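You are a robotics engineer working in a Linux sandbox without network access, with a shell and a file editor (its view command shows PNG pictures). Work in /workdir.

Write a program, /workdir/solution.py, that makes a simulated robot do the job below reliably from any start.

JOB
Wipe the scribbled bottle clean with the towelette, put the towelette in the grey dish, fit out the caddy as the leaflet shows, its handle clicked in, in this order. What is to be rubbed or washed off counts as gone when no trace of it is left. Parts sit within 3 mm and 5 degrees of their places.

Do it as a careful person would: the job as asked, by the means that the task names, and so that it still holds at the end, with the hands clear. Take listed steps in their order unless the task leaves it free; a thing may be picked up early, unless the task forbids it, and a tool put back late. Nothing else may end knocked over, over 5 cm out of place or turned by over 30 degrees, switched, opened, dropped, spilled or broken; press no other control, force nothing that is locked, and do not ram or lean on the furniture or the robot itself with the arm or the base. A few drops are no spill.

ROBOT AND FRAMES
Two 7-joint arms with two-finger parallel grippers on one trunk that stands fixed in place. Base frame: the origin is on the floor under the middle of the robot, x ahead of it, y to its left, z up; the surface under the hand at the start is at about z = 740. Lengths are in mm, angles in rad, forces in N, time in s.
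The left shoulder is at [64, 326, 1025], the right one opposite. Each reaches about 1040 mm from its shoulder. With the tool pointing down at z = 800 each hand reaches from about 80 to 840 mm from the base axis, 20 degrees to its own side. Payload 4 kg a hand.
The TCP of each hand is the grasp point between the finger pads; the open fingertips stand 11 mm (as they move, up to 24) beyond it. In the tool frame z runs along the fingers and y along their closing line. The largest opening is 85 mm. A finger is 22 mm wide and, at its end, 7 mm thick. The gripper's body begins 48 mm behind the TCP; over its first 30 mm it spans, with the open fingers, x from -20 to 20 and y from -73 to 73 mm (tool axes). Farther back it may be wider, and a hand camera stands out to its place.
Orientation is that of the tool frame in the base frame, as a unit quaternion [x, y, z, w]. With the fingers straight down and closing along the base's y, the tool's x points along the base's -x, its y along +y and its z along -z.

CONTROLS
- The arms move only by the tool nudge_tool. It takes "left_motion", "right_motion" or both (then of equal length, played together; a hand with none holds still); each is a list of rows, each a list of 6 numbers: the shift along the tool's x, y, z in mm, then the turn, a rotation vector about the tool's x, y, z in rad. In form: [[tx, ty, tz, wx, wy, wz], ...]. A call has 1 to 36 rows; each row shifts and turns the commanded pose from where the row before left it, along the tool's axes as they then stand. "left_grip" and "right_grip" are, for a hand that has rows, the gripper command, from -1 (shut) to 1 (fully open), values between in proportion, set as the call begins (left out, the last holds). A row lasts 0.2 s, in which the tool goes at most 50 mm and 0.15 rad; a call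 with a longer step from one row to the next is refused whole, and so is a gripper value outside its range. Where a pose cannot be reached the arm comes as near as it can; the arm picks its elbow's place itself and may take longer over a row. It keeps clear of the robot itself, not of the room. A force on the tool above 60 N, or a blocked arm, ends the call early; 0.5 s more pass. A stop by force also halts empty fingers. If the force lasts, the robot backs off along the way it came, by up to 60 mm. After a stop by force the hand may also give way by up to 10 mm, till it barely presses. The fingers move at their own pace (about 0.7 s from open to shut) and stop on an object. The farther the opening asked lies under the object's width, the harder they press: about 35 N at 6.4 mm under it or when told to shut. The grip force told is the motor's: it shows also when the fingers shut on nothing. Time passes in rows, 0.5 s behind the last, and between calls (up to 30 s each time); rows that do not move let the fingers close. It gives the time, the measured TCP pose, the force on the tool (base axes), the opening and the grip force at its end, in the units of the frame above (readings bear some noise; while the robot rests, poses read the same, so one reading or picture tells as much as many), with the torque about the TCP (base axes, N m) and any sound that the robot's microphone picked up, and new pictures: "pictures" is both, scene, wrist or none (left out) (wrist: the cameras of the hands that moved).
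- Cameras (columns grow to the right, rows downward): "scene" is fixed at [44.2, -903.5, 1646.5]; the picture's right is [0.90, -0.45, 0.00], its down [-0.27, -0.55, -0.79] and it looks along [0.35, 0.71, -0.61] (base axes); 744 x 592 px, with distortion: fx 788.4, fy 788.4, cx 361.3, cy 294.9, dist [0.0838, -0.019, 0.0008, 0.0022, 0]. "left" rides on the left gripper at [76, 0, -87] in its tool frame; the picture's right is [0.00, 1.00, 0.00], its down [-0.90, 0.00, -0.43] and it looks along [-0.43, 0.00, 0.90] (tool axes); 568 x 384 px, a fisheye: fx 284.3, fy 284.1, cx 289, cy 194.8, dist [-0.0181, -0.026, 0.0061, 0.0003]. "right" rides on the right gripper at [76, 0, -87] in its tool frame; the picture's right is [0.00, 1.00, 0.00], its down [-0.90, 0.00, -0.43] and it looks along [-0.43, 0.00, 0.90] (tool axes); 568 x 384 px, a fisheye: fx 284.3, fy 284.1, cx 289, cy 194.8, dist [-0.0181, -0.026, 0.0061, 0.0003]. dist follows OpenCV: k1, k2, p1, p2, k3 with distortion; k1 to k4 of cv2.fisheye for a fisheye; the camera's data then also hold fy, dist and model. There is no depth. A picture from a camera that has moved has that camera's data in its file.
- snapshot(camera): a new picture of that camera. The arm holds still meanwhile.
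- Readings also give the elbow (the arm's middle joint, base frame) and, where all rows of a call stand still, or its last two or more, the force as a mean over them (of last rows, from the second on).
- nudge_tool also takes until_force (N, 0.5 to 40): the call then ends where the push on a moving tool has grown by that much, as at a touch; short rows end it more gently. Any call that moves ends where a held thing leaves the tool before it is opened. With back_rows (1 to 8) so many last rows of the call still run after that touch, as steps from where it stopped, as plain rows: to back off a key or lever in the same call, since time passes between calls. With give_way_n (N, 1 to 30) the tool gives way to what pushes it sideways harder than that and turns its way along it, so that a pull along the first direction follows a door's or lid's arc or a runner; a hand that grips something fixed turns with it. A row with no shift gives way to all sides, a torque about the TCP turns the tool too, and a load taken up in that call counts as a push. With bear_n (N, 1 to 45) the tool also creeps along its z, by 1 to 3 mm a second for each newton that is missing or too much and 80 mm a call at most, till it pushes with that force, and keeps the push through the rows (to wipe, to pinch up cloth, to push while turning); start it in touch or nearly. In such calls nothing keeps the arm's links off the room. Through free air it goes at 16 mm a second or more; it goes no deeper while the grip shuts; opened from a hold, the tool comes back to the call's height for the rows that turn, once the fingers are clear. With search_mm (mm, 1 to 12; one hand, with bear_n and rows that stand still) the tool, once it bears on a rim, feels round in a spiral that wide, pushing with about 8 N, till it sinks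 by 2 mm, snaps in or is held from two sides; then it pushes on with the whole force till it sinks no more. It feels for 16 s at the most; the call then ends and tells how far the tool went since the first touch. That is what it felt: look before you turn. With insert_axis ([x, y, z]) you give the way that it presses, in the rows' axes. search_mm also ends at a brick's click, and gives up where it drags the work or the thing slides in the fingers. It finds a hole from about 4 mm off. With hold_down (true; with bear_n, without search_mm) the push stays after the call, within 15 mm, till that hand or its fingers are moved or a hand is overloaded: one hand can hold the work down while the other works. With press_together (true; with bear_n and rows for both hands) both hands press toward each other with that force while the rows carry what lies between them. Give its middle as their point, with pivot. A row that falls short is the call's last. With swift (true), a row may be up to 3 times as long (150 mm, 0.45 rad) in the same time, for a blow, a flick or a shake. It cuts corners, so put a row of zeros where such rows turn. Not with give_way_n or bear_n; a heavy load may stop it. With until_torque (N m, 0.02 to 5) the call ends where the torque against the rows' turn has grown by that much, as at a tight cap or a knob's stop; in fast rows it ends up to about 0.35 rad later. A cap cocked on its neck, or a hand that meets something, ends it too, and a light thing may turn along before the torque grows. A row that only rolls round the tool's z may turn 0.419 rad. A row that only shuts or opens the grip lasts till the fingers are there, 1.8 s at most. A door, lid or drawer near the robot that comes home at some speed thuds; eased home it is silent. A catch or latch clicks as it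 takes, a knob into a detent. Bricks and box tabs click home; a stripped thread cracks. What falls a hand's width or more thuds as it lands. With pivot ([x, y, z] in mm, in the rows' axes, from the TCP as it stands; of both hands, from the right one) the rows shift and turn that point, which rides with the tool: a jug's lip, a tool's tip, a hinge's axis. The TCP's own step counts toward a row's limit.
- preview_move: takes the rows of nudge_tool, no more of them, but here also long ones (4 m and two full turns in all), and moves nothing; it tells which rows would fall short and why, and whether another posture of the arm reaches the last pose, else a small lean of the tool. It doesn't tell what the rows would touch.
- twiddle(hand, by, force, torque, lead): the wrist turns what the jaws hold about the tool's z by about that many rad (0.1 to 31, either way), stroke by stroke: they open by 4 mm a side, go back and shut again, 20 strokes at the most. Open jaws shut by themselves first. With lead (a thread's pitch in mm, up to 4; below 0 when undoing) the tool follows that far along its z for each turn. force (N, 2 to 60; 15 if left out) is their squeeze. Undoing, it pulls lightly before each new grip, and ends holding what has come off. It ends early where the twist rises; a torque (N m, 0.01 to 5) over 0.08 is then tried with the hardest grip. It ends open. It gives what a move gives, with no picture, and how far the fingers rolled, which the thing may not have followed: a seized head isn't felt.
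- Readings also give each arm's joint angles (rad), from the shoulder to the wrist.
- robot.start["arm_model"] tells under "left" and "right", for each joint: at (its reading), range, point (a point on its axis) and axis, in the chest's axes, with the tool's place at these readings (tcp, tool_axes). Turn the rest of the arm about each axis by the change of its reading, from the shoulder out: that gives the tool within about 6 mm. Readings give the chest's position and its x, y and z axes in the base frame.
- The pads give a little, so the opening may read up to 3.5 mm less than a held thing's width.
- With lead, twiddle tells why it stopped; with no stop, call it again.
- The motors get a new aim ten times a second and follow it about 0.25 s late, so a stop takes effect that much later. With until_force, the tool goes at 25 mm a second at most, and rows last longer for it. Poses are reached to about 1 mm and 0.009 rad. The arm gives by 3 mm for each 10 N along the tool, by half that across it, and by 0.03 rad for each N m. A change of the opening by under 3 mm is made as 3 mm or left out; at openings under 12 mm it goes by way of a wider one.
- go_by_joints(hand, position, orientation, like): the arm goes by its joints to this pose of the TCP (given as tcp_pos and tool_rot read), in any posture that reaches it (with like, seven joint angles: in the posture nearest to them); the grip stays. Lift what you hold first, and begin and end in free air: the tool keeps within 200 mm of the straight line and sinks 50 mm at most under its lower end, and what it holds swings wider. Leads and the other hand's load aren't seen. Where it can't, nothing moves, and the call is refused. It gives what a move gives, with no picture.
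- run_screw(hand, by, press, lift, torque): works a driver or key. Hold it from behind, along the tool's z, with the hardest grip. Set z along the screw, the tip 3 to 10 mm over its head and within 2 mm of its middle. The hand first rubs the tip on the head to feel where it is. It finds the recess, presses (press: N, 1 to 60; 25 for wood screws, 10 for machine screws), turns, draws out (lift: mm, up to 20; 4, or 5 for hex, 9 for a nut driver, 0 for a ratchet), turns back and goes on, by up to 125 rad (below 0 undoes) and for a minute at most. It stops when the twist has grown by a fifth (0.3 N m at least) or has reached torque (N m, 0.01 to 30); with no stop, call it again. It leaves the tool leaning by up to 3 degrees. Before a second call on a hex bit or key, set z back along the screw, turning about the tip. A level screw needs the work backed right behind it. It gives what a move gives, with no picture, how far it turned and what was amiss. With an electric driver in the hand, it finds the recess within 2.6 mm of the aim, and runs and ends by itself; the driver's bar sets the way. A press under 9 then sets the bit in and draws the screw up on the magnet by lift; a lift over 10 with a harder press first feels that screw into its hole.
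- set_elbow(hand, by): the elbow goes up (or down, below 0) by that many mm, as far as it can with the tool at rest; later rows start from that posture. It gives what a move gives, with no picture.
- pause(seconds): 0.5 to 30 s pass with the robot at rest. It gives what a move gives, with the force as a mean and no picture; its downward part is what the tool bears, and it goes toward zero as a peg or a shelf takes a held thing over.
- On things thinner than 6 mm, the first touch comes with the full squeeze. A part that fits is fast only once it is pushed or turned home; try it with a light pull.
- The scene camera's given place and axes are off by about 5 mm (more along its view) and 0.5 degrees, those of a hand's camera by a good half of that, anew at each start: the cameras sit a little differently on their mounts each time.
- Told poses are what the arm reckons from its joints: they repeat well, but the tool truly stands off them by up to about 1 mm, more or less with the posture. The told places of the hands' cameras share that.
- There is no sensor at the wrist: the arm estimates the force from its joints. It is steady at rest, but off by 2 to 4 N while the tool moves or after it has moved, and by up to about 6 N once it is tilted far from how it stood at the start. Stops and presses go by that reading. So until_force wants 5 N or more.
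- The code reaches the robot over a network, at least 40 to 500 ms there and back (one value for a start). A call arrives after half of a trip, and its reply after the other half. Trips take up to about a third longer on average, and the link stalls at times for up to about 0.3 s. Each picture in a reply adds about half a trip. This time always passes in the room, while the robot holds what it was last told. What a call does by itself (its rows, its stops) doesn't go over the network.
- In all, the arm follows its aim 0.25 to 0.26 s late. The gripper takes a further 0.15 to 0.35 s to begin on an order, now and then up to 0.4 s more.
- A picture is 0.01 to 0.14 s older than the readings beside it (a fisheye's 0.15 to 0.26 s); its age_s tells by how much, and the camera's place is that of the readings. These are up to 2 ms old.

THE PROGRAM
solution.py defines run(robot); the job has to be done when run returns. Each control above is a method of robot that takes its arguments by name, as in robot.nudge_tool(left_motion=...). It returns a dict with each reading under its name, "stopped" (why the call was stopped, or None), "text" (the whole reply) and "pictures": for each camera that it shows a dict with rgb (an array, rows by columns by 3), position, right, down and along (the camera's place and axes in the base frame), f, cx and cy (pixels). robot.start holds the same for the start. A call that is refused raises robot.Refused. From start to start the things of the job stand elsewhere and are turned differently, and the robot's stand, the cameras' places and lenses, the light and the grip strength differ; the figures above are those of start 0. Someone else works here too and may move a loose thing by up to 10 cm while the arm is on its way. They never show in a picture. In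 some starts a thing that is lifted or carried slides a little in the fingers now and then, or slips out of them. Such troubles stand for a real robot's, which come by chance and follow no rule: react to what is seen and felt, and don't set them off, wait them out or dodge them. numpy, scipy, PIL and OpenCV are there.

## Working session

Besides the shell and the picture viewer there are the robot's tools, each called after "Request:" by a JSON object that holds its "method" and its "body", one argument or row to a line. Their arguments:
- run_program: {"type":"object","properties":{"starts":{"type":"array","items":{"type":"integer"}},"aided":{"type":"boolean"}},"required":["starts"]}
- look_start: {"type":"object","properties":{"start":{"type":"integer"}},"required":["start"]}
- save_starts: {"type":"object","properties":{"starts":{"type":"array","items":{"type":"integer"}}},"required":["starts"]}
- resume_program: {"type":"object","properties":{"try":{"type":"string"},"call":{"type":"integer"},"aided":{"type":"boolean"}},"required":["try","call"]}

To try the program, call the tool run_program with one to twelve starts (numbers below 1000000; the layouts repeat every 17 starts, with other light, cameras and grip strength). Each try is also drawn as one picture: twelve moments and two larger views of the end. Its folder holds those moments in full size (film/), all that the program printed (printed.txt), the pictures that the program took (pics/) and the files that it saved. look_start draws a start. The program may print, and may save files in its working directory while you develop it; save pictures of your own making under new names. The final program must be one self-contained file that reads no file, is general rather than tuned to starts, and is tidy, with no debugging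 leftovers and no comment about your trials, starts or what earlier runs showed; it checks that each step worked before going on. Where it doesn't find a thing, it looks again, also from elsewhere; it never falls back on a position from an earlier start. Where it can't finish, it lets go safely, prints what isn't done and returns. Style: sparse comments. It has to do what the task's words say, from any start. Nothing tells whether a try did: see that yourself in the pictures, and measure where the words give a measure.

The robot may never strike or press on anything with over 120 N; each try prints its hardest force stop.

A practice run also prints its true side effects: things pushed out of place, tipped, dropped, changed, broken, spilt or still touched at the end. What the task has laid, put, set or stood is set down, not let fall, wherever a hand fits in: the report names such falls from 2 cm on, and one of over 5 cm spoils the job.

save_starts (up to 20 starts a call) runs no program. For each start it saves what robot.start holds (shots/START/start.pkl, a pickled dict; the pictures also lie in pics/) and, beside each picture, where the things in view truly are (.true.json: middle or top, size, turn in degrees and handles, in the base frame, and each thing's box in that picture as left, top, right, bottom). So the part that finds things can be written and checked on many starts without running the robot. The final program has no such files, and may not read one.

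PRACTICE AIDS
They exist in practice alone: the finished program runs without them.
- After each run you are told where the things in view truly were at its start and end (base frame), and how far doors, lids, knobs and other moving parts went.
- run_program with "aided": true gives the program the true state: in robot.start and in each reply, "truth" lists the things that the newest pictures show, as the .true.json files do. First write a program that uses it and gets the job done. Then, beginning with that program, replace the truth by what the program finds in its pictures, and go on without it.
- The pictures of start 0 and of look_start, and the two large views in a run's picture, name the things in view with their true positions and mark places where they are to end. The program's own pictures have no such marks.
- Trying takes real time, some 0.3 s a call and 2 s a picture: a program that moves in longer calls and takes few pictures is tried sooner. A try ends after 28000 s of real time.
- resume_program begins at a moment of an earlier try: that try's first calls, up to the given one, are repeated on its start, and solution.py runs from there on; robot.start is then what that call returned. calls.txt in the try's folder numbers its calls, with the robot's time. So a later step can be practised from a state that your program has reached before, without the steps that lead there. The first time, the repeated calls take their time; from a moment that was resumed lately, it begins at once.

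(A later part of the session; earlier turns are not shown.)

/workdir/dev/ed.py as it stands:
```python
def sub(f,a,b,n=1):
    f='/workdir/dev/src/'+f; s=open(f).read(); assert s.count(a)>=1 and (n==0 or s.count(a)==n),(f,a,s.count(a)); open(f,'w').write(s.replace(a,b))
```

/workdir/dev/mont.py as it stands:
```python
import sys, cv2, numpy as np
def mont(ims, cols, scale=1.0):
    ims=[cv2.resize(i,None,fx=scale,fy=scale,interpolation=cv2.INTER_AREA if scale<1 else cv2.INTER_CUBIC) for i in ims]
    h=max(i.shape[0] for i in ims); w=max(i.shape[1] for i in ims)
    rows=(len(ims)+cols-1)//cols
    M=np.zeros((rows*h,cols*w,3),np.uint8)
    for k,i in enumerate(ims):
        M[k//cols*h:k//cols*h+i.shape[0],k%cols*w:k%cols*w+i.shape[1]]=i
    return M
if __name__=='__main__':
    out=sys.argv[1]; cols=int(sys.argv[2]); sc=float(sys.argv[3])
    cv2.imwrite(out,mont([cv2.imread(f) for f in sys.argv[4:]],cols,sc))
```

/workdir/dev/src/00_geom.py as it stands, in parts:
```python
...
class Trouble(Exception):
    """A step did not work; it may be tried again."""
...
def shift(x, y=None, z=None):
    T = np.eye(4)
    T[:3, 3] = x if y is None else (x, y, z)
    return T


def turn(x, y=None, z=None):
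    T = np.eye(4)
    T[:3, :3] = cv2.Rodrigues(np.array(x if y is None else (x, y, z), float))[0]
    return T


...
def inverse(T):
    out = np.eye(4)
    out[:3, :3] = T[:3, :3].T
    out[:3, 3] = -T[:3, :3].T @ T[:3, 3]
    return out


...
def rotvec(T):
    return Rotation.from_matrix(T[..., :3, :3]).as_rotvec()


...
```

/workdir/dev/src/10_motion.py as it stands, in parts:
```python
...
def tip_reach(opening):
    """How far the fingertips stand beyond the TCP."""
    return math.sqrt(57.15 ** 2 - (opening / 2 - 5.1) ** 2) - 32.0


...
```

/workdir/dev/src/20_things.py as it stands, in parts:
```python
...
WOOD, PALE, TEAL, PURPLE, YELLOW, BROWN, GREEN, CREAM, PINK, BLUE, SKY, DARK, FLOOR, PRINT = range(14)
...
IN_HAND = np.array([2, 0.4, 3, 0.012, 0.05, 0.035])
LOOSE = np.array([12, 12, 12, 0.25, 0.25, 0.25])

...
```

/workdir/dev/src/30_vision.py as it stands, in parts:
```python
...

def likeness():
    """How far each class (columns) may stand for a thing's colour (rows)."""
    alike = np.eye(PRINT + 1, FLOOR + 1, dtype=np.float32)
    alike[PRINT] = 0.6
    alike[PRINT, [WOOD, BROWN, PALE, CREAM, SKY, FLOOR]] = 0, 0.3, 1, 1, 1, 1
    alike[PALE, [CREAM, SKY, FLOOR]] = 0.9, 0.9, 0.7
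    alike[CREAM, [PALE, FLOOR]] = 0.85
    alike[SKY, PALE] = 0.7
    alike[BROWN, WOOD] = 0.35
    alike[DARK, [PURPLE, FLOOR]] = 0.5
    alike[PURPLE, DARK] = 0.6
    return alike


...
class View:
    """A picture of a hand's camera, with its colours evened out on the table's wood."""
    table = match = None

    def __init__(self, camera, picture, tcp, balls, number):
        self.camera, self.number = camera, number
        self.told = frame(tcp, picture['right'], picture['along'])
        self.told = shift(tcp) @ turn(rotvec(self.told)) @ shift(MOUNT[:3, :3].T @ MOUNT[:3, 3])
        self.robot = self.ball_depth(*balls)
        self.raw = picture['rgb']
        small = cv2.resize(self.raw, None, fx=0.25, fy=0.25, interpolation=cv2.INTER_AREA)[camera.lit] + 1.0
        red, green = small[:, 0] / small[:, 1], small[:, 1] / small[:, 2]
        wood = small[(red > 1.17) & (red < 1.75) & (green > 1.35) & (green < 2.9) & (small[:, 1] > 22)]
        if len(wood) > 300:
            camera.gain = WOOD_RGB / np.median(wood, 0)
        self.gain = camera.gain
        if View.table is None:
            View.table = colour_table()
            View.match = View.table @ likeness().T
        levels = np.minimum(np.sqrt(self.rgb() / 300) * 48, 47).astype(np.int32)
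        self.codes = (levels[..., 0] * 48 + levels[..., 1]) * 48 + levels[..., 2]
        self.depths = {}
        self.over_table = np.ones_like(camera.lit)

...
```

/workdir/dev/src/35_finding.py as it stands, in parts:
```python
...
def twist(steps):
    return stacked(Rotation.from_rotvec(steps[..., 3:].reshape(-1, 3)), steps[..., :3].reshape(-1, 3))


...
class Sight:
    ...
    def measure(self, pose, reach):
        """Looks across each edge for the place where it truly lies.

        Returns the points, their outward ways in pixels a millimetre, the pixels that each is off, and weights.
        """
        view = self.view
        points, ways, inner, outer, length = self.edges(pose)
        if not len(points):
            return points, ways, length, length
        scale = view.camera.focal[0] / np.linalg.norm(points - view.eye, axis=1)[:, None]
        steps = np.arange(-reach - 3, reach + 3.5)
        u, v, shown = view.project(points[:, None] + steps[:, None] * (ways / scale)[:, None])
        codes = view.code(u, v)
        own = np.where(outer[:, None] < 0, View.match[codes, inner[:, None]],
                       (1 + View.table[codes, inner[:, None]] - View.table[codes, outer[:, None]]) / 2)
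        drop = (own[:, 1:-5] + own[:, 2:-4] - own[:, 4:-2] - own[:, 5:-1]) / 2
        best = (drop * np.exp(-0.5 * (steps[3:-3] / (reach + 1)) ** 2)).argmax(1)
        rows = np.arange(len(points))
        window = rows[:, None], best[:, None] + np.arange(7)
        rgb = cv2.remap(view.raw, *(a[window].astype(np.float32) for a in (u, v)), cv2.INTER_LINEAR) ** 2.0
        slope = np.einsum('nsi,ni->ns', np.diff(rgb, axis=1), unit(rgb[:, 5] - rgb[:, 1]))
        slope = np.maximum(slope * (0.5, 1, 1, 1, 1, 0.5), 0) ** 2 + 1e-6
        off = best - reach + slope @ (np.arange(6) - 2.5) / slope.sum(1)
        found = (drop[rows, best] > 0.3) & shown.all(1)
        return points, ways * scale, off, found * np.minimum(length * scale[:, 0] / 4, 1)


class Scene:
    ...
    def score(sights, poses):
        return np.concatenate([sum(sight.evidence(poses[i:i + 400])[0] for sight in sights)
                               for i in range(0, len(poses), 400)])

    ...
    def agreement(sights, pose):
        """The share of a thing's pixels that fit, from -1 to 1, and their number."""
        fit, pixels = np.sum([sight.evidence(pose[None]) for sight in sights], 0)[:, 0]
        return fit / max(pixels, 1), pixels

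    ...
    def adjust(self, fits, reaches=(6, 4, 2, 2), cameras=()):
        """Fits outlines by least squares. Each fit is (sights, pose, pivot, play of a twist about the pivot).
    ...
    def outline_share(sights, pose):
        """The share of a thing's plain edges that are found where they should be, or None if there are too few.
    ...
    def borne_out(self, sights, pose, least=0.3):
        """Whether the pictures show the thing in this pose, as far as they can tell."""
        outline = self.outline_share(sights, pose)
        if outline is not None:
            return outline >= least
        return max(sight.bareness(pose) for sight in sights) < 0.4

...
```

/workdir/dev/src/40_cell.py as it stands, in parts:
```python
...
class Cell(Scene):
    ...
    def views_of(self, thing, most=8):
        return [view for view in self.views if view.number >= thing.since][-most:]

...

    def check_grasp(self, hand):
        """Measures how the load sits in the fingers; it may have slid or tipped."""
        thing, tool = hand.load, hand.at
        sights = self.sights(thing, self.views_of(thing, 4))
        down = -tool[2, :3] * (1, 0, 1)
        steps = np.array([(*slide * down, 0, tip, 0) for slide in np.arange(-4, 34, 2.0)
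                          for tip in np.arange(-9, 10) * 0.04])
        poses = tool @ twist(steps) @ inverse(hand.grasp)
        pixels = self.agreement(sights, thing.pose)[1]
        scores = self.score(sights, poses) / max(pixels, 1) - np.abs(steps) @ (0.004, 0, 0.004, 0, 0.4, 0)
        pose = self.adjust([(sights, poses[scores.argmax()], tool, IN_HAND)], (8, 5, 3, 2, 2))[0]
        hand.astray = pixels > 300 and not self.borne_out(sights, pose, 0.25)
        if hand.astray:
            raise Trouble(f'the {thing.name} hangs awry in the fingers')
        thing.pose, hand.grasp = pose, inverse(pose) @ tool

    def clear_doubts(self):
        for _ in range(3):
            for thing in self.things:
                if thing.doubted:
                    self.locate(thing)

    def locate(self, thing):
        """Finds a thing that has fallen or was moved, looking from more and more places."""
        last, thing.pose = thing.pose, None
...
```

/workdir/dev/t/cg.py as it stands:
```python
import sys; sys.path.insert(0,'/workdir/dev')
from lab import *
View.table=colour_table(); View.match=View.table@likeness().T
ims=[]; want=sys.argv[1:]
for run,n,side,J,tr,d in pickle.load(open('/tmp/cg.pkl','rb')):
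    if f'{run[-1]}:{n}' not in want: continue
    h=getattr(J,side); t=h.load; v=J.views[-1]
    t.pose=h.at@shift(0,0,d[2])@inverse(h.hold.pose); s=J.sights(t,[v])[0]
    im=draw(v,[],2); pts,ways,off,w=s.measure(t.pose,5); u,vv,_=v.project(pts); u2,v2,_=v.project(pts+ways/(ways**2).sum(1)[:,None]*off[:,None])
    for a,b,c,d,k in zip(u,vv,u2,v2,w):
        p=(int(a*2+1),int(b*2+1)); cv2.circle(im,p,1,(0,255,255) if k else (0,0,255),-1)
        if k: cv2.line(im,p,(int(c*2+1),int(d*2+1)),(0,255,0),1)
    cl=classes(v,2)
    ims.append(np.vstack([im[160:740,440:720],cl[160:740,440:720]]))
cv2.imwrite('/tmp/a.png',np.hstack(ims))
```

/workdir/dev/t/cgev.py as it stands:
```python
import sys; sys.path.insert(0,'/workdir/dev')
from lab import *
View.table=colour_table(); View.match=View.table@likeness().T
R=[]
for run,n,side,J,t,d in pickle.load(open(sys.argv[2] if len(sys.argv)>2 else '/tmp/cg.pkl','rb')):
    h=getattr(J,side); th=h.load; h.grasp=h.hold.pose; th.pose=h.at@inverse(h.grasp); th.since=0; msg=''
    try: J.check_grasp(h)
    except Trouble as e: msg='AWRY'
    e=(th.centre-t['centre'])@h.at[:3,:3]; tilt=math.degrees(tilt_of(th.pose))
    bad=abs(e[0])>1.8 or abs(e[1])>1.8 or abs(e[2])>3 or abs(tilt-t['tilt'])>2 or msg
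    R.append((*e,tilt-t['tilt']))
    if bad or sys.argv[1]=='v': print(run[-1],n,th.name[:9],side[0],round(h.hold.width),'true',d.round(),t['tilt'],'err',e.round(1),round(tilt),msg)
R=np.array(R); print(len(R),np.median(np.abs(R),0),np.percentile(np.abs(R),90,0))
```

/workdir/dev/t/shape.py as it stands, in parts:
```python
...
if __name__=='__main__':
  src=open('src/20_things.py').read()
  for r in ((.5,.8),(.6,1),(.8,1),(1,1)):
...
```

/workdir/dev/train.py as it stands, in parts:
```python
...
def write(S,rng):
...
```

View /tmp/a.png

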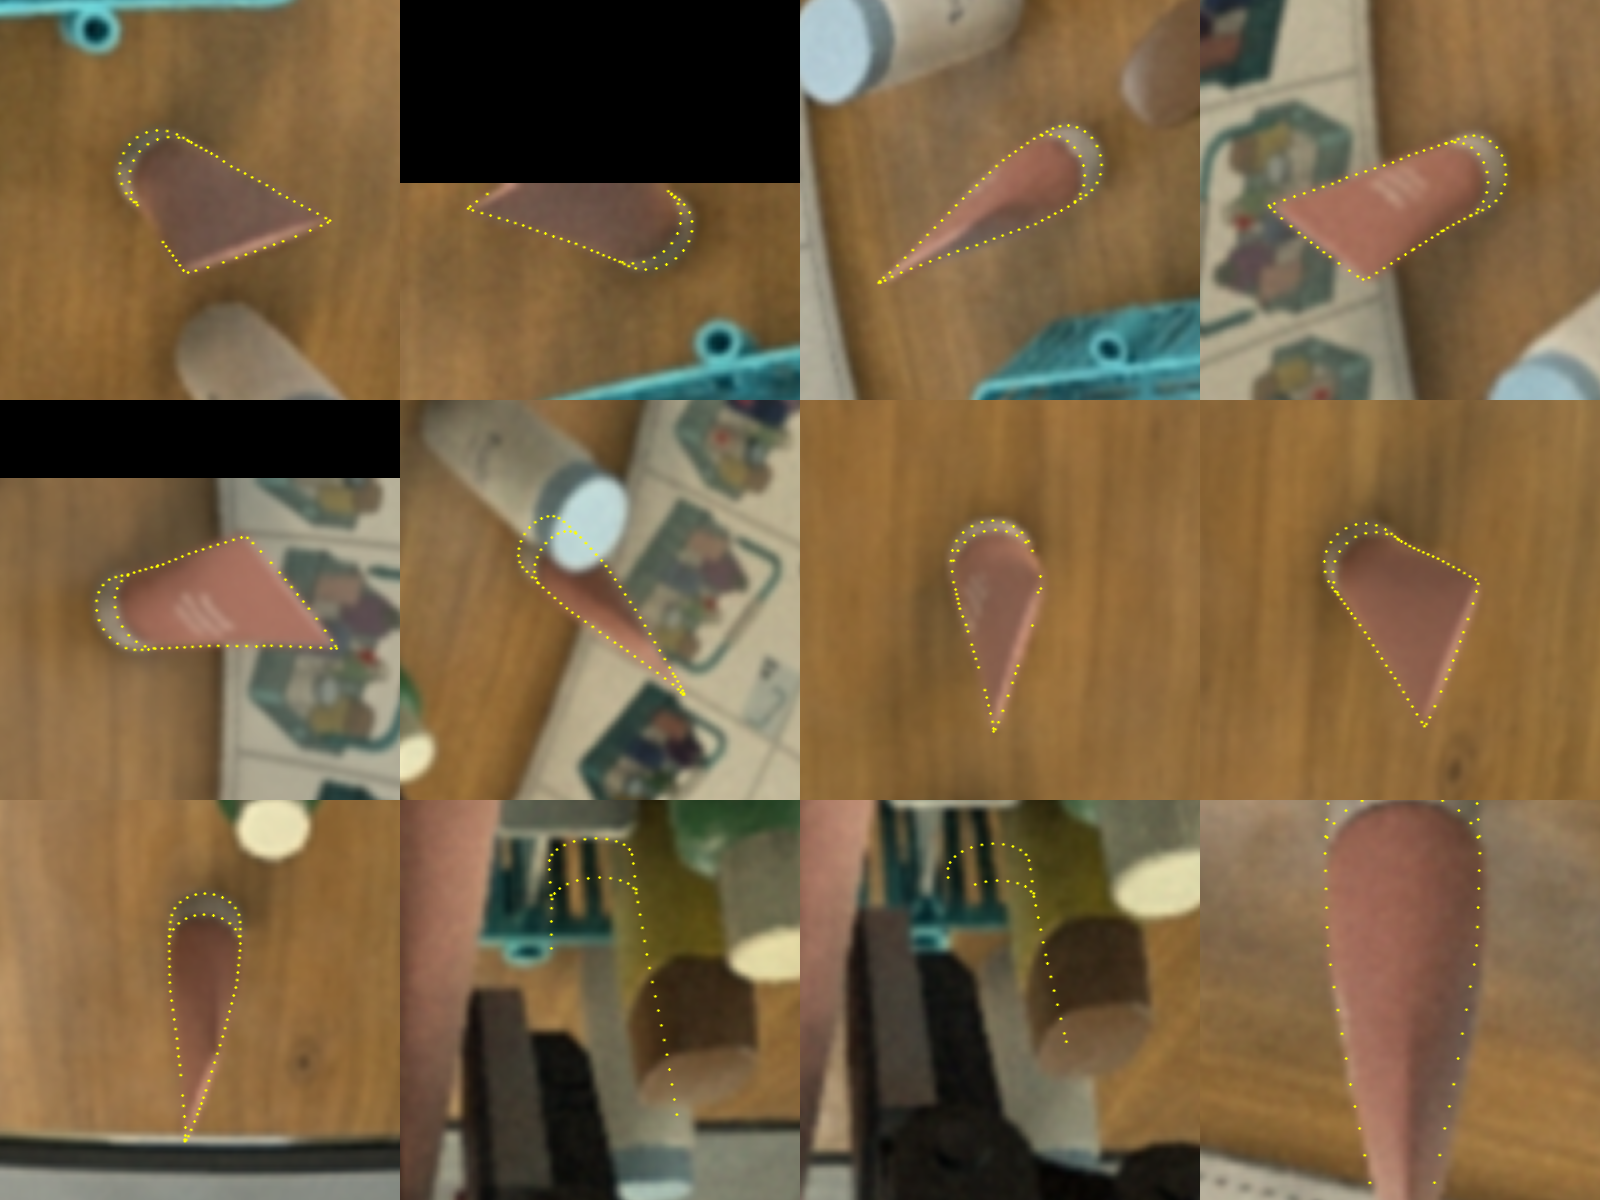

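```bash
cd /workdir/dev; python3 - <<'E'
import re
f='src/40_cell.py'; s=open(f).read()
a=s.index('    def check_grasp'); b=s.index('    def clear_doubts')
s=s[:a]+'''    def check_grasp(self, hand):
        """Measures how the load sits in the fingers; it may have slid down or tipped about the pads."""
        thing, tool = hand.load, hand.at
        sights = self.sights(thing, self.views_of(thing, 4))
        pads = tool @ shift(0, 0, tip_reach(hand.opening) - 14) @ turn(0, math.atan2(-tool[2, 0], -tool[2, 2]), 0)
        steps = np.array([(0, 0, slide, 0, tip, 0) for tip in np.arange(-12, 13) * 0.04
                          for slide in np.arange(-4, 52, 2.0)])
        poses = pads @ twist(steps) @ inverse(pads) @ thing.pose
        pixels = self.agreement(sights, thing.pose)[1]
        scores = self.score(sights, poses) / max(pixels, 1) - np.abs(steps) @ (0, 0, 0.002, 0, 0.3, 0)
        starts = thing.pose, poses[np.where(steps[:, 4] == 0, scores, -np.inf).argmax()], poses[scores.argmax()]
        rough = thing in self.bottles and len(sights) == 1
        fits = [self.adjust([(sights, pose, pads, SWINGING if rough else IN_HAND)], (6, 4, 3, 2))[0] for pose in starts]
        merits = [(self.outline_share(sights, pose) or 0) + self.agreement(sights, pose)[0] / 2 for pose in fits]
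        pose = fits[np.argmax(np.add(merits, (0.12, 0.05, 0)))]
        hand.astray = pixels > 300 and not self.borne_out(sights, pose, 0.25)
        if hand.astray:
            raise Trouble(f'the {thing.name} hangs awry in the fingers')
        change = inverse(pads) @ pose @ inverse(thing.pose) @ pads
        if rough and np.linalg.norm(rotvec(change)) < 0.06:
            pose = shift(pads[:3, 2] * change[2, 3] * (abs(change[2, 3]) > 3)) @ thing.pose
        thing.pose, hand.grasp = pose, inverse(pose) @ tool

'''+s[b:]
open(f,'w').write(s)
from ed import sub
sub('20_things.py','LOOSE = np','SWINGING = np.array([0.3, 0.2, 1.5, 0.002, 0.04, 0.003])\nLOOSE = np')
E
python3 t/cgev.py q
```

```text
0 84 condition l 32 true [ 3.  0. 24.] 3 err [-3.2 -0.5  5. ] 1 
0 964 bath foam l 30 true [ 8.  1. -5.] 7 err [-4.4 -0.4  4.2] 5 
0 1675 bath foam l 31 true [ 4.  0. -5.] 3 err [-3.9 -0.4  5.3] 1 
0 1699 bath foam l 31 true [ 2. -1. -3.] 1 err [-2.   1.2  2.6] 1 
0 2175 bath foam l 31 true [ 1.  1. -4.] 4 err [-1.2 -0.7  3.8] 1 
1 152 condition l 32 true [ 1. -0. -1.] 1 err [ 0.8  0.3 10.4] 0 
1 261 condition r 32 true [3. 0. 3.] 4 err [-3.5 -0.5 -2.6] 0 
1 540 condition l 32 true [-4. -0.  5.] 6 err [ 1.8  0.2 -3.6] 5 
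2 202 condition l 32 true [ 0. -2. 10.] 3 err [-4.2  1.7 -2.2] 6 
2 590 condition l 32 true [ 4.  2. 38.] 2 err [-3.8 -2.1  2.1] 0 
2 944 hand crea l 16 true [0. 0. 2.] 1 err [ 0.3  0.3 11.6] 10 
2 966 hand crea l 14 true [-2. -1. -0.] 1 err [-3.3  0.1 17.7] 7 
2 992 hand crea l 14 true [ 1. -0. -1.] 0 err [-4.8  0.1 18.8] 4 
3 85 condition l 32 true [-0.  0.  3.] 1 err [-1.7  0.  -1.5] 3 
3 114 condition l 32 true [-0. -0.  0.] 0 err [-1.8  0.3 -2.1] 4 
3 979 condition l 32 true [0. 0. 4.] 1 err [-0.1 -0.4 -4.2] 0 
3 2183 bath foam l 30 true [ 1. -1. -0.] 1 err [-4.1  0.9  0.9] 4 
3 2206 bath foam l 30 true [ 1. -1. -0.] 0 err [-5.2  1.2  0.7] 5 
3 2627 bath foam l 30 true [ 9. -0. -5.] 9 err [-3.2  0.   4.7] 8 
3 2766 bath foam r 31 true [-1.  0.  1.] 0 err [-6.6 -0.3 -3.7] 11 
4 112 condition r 32 true [ 4.  2. 38.] 1 err [-4.3 -1.6  3.9] 0 
4 1092 condition r 32 true [7. 1. 9.] 13 err [-2.3 -0.5  0.1] 10 
4 1163 bath foam r 30 true [-0.  0.  0.] 0 err [-2.9 -0.4 -1.4] 4 
4 1181 bath foam r 30 true [ 2. -0.  4.] 2 err [-4.8  0.7  3.8] 4 
4 1334 bath foam r 30 true [10. -2. -7.] 7 err [-9.9  1.9  6.8] 0 
4 1618 bath foam r 30 true [-2. -2. -0.] 4 err [-3.7  1.8  1. ] 7 
4 1713 bath foam r 30 true [ 9. -1. -4.] 9 err [-5.7  0.8  3.2] 4 
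4 2838 hand crea l 16 true [-1.  0.  3.] 19 err [-3.8 -0.2 13. ] 19 
4 2865 hand crea r 14 true [-0. -0. -2.] 0 err [-4.   0.2 22.3] 6 
4 2888 hand crea r 14 true [-8. -1. -0.] 2 err [ 4.3  1.1 -0.4] 4 
6 85 condition l 32 true [ 1. -0. -0.] 1 err [-1.1  0.3  7.6] 0 
6 110 condition l 32 true [ 2. -1. -0.] 0 err [-2.4  1.3  0.3] 0 
6 1165 condition l 32 true [ 2. -1.  6.] 0 err [-4.5  1.1 -0.6] 4 
6 1974 condition l 32 true [ 1. -1.  4.] 0 err [-2.6  0.8 -3.2] 3 
7 745 condition l 32 true [-0.  1.  6.] 0 err [-1.9 -0.3 -1.6] 3 
7 1427 condition l 32 true [ 5. -1.  3.] 8 err [-5.4  0.5 12.8] 1 
7 2146 condition l 32 true [12. -1.  3.] 17 err [-7.5  1.4 -0.5] 7 
68 [1.34 0.38 1.25 0.74] [4.78 1.27 8.4  5.38]
```

```bash
cd /workdir/dev; cat > /tmp/p.py <<'E'
import sys; sys.path.insert(0,'/workdir/dev')
import lab
L=lab.likeness
def lk():
    a=L(); a[lab.PURPLE,lab.BLUE]=0.85; a[lab.YELLOW,lab.GREEN]=0.85; a[lab.PINK,[lab.PALE,lab.PURPLE]]=0.6; return a
lab.likeness=lk
exec(open('/workdir/dev/t/cgev.py').read())
E
python3 /tmp/p.py q
```

```text
0 84 condition l 32 true [ 3.  0. 24.] 3 err [-3.2 -0.5  5. ] 1 
0 964 bath foam l 30 true [ 8.  1. -5.] 7 err [-2.9 -0.5  4.6] 7 
0 1675 bath foam l 31 true [ 4.  0. -5.] 3 err [-3.9 -0.4  5.3] 1 
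0 1699 bath foam l 31 true [ 2. -1. -3.] 1 err [-2.   1.2  2.6] 1 
0 2175 bath foam l 31 true [ 1.  1. -4.] 4 err [-1.2 -0.7  3.8] 1 
1 152 condition l 32 true [ 1. -0. -1.] 1 err [ 0.8  0.3 10.7] 0 
1 261 condition r 32 true [3. 0. 3.] 4 err [-3.5 -0.5 -2.6] 0 
1 540 condition l 32 true [-4. -0.  5.] 6 err [ 0.9  0.3 -5.9] 7 
2 202 condition l 32 true [ 0. -2. 10.] 3 err [-0.2  1.6 -0.3] 0 
2 590 condition l 32 true [ 4.  2. 38.] 2 err [ -3.8  -2.1 -12.6] 0 
2 966 hand crea l 14 true [-2. -1. -0.] 1 err [-1.7  0.5  8.7] 5 
3 85 condition l 32 true [-0.  0.  3.] 1 err [ 0.5 -0.  -3.5] 0 
3 2265 bath foam l 30 true [ 5.  1. -1.] 6 err [-5.3 -1.1  1.4] 0 
3 2627 bath foam l 30 true [ 9. -0. -5.] 9 err [-3.1  0.   4. ] 8 
4 112 condition r 32 true [ 4.  2. 38.] 1 err [ -4.3  -1.6 -10.4] 0 
4 1181 bath foam r 30 true [ 2. -0.  4.] 2 err [-1.8  0.4  4.6] 0 
4 1334 bath foam r 30 true [10. -2. -7.] 7 err [-9.9  1.9  6.8] 0 
4 1618 bath foam r 30 true [-2. -2. -0.] 4 err [2.  1.8 0.3] 0 
4 1713 bath foam r 30 true [ 9. -1. -4.] 9 err [-8.6  0.9  4.2] 0 
4 2838 hand crea l 16 true [-1.  0.  3.] 19 err [ 3.6 -0.4  0.2] 0 
4 2888 hand crea r 14 true [-8. -1. -0.] 2 err [ 4.3  1.1 -1. ] 4 
6 85 condition l 32 true [ 1. -0. -0.] 1 err [-1.1  0.3  7.4] 0 
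6 110 condition l 32 true [ 2. -1. -0.] 0 err [-2.4  1.3  0.3] 0 
6 1165 condition l 32 true [ 2. -1.  6.] 0 err [-2.1  0.6  0.3] 0 
6 1974 condition l 32 true [ 1. -1.  4.] 0 err [-0.6  0.6 -4. ] 0 
7 1427 condition l 32 true [ 5. -1.  3.] 8 err [-1.   0.7 11.4] 6 
7 2146 condition l 32 true [12. -1.  3.] 17 err [-4.7  1.  15.1] 8 
68 [0.78 0.42 0.81 0.53] [3.82 1.17 6.99 3.67]
```

```bash
cd /workdir/dev; python3 - <<'E'
from ed import sub
sub('30_vision.py','''def likeness():
    """How far each class (columns) may stand for a thing's colour (rows)."""
''','''def likeness(sheen=0.0):
    """How far each class (columns) may stand for a thing's colour (rows). Glossy rims mirror the caddy's teal."""
''')
sub('30_vision.py','''    alike[PURPLE, DARK] = 0.6
''','''    alike[PURPLE, DARK] = 0.6
    alike[PURPLE, BLUE] = alike[YELLOW, GREEN] = alike[PINK, PALE] = alike[PINK, PURPLE] = sheen
''')
sub('30_vision.py','''            View.match = View.table @ likeness().T
''','''            View.match, View.rim = View.table @ likeness().T, View.table @ likeness(0.66).T
''')
sub('30_vision.py','table = match = None','table = match = rim = None')
sub('35_finding.py','np.where(outer[:, None] < 0, View.match[codes','np.where(outer[:, None] < 0, View.rim[codes')
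E
sed -i 's/View.match=View.table@likeness().T/View.match=View.table@likeness().T; View.rim=View.table@likeness(0.66).T/' t/cgev.py t/cg.py; python3 t/cgev.py q; python3 t/cg.py 4:2838 4:1713 4:1334 7:2146 1:261 3:2265
```

```text
0 84 condition l 32 true [ 3.  0. 24.] 3 err [-3.2 -0.5  5. ] 1 
0 964 bath foam l 30 true [ 8.  1. -5.] 7 err [-3.9 -0.4  4.3] 5 
0 1675 bath foam l 31 true [ 4.  0. -5.] 3 err [-3.9 -0.4  5.3] 1 
0 1699 bath foam l 31 true [ 2. -1. -3.] 1 err [-2.   1.2  2.6] 1 
0 2175 bath foam l 31 true [ 1.  1. -4.] 4 err [-1.2 -0.7  3.8] 1 
1 152 condition l 32 true [ 1. -0. -1.] 1 err [0.4 0.3 8.7] 0 
1 261 condition r 32 true [3. 0. 3.] 4 err [-3.5 -0.5 -2.6] 0 
1 540 condition l 32 true [-4. -0.  5.] 6 err [ 1.3  0.3 -5.7] 7 
2 202 condition l 32 true [ 0. -2. 10.] 3 err [-0.2  1.6 -0.1] 0 
2 590 condition l 32 true [ 4.  2. 38.] 2 err [-3.8 -2.1  1.9] 0 
2 944 hand crea l 16 true [0. 0. 2.] 1 err [ 0.2  0.2 10.5] 9 
2 966 hand crea l 14 true [-2. -1. -0.] 1 err [-3.   0.3 15.6] 7 
2 992 hand crea l 14 true [ 1. -0. -1.] 0 err [-4.7  0.2 18. ] 4 
3 85 condition l 32 true [-0.  0.  3.] 1 err [ 0.5 -0.  -3.5] 0 
3 2265 bath foam l 30 true [ 5.  1. -1.] 6 err [-5.3 -1.1  1.4] 0 
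3 2627 bath foam l 30 true [ 9. -0. -5.] 9 err [-3.1  0.1  4.3] 8 
4 112 condition r 32 true [ 4.  2. 38.] 1 err [-4.3 -1.6  2.9] 0 
4 1181 bath foam r 30 true [ 2. -0.  4.] 2 err [-1.8  0.4  4.8] 0 
4 1334 bath foam r 30 true [10. -2. -7.] 7 err [-9.9  1.9  6.8] 0 
4 1618 bath foam r 30 true [-2. -2. -0.] 4 err [2.  1.8 0.3] 0 
4 1713 bath foam r 30 true [ 9. -1. -4.] 9 err [-5.6  0.8  3.2] 4 
4 2838 hand crea l 16 true [-1.  0.  3.] 19 err [-3.6 -0.1 13.7] 19 
4 2865 hand crea r 14 true [-0. -0. -2.] 0 err [-4.   0.3 22.1] 6 
4 2888 hand crea r 14 true [-8. -1. -0.] 2 err [ 4.   1.1 -0.6] 5 
6 85 condition l 32 true [ 1. -0. -0.] 1 err [-1.1  0.3  7.8] 0 
6 110 condition l 32 true [ 2. -1. -0.] 0 err [-2.4  1.3  0.3] 0 
6 1165 condition l 32 true [ 2. -1.  6.] 0 err [-2.1  0.6  0.3] 0 
6 1974 condition l 32 true [ 1. -1.  4.] 0 err [-0.6  0.6 -4. ] 0 
7 1427 condition l 32 true [ 5. -1.  3.] 8 err [-5.4  0.5 13.3] 1 
7 2146 condition l 32 true [12. -1.  3.] 17 err [-4.7  1.  15.2] 8 
68 [0.8  0.38 1.01 0.57] [4.08 1.17 9.24 5.2 ]
```

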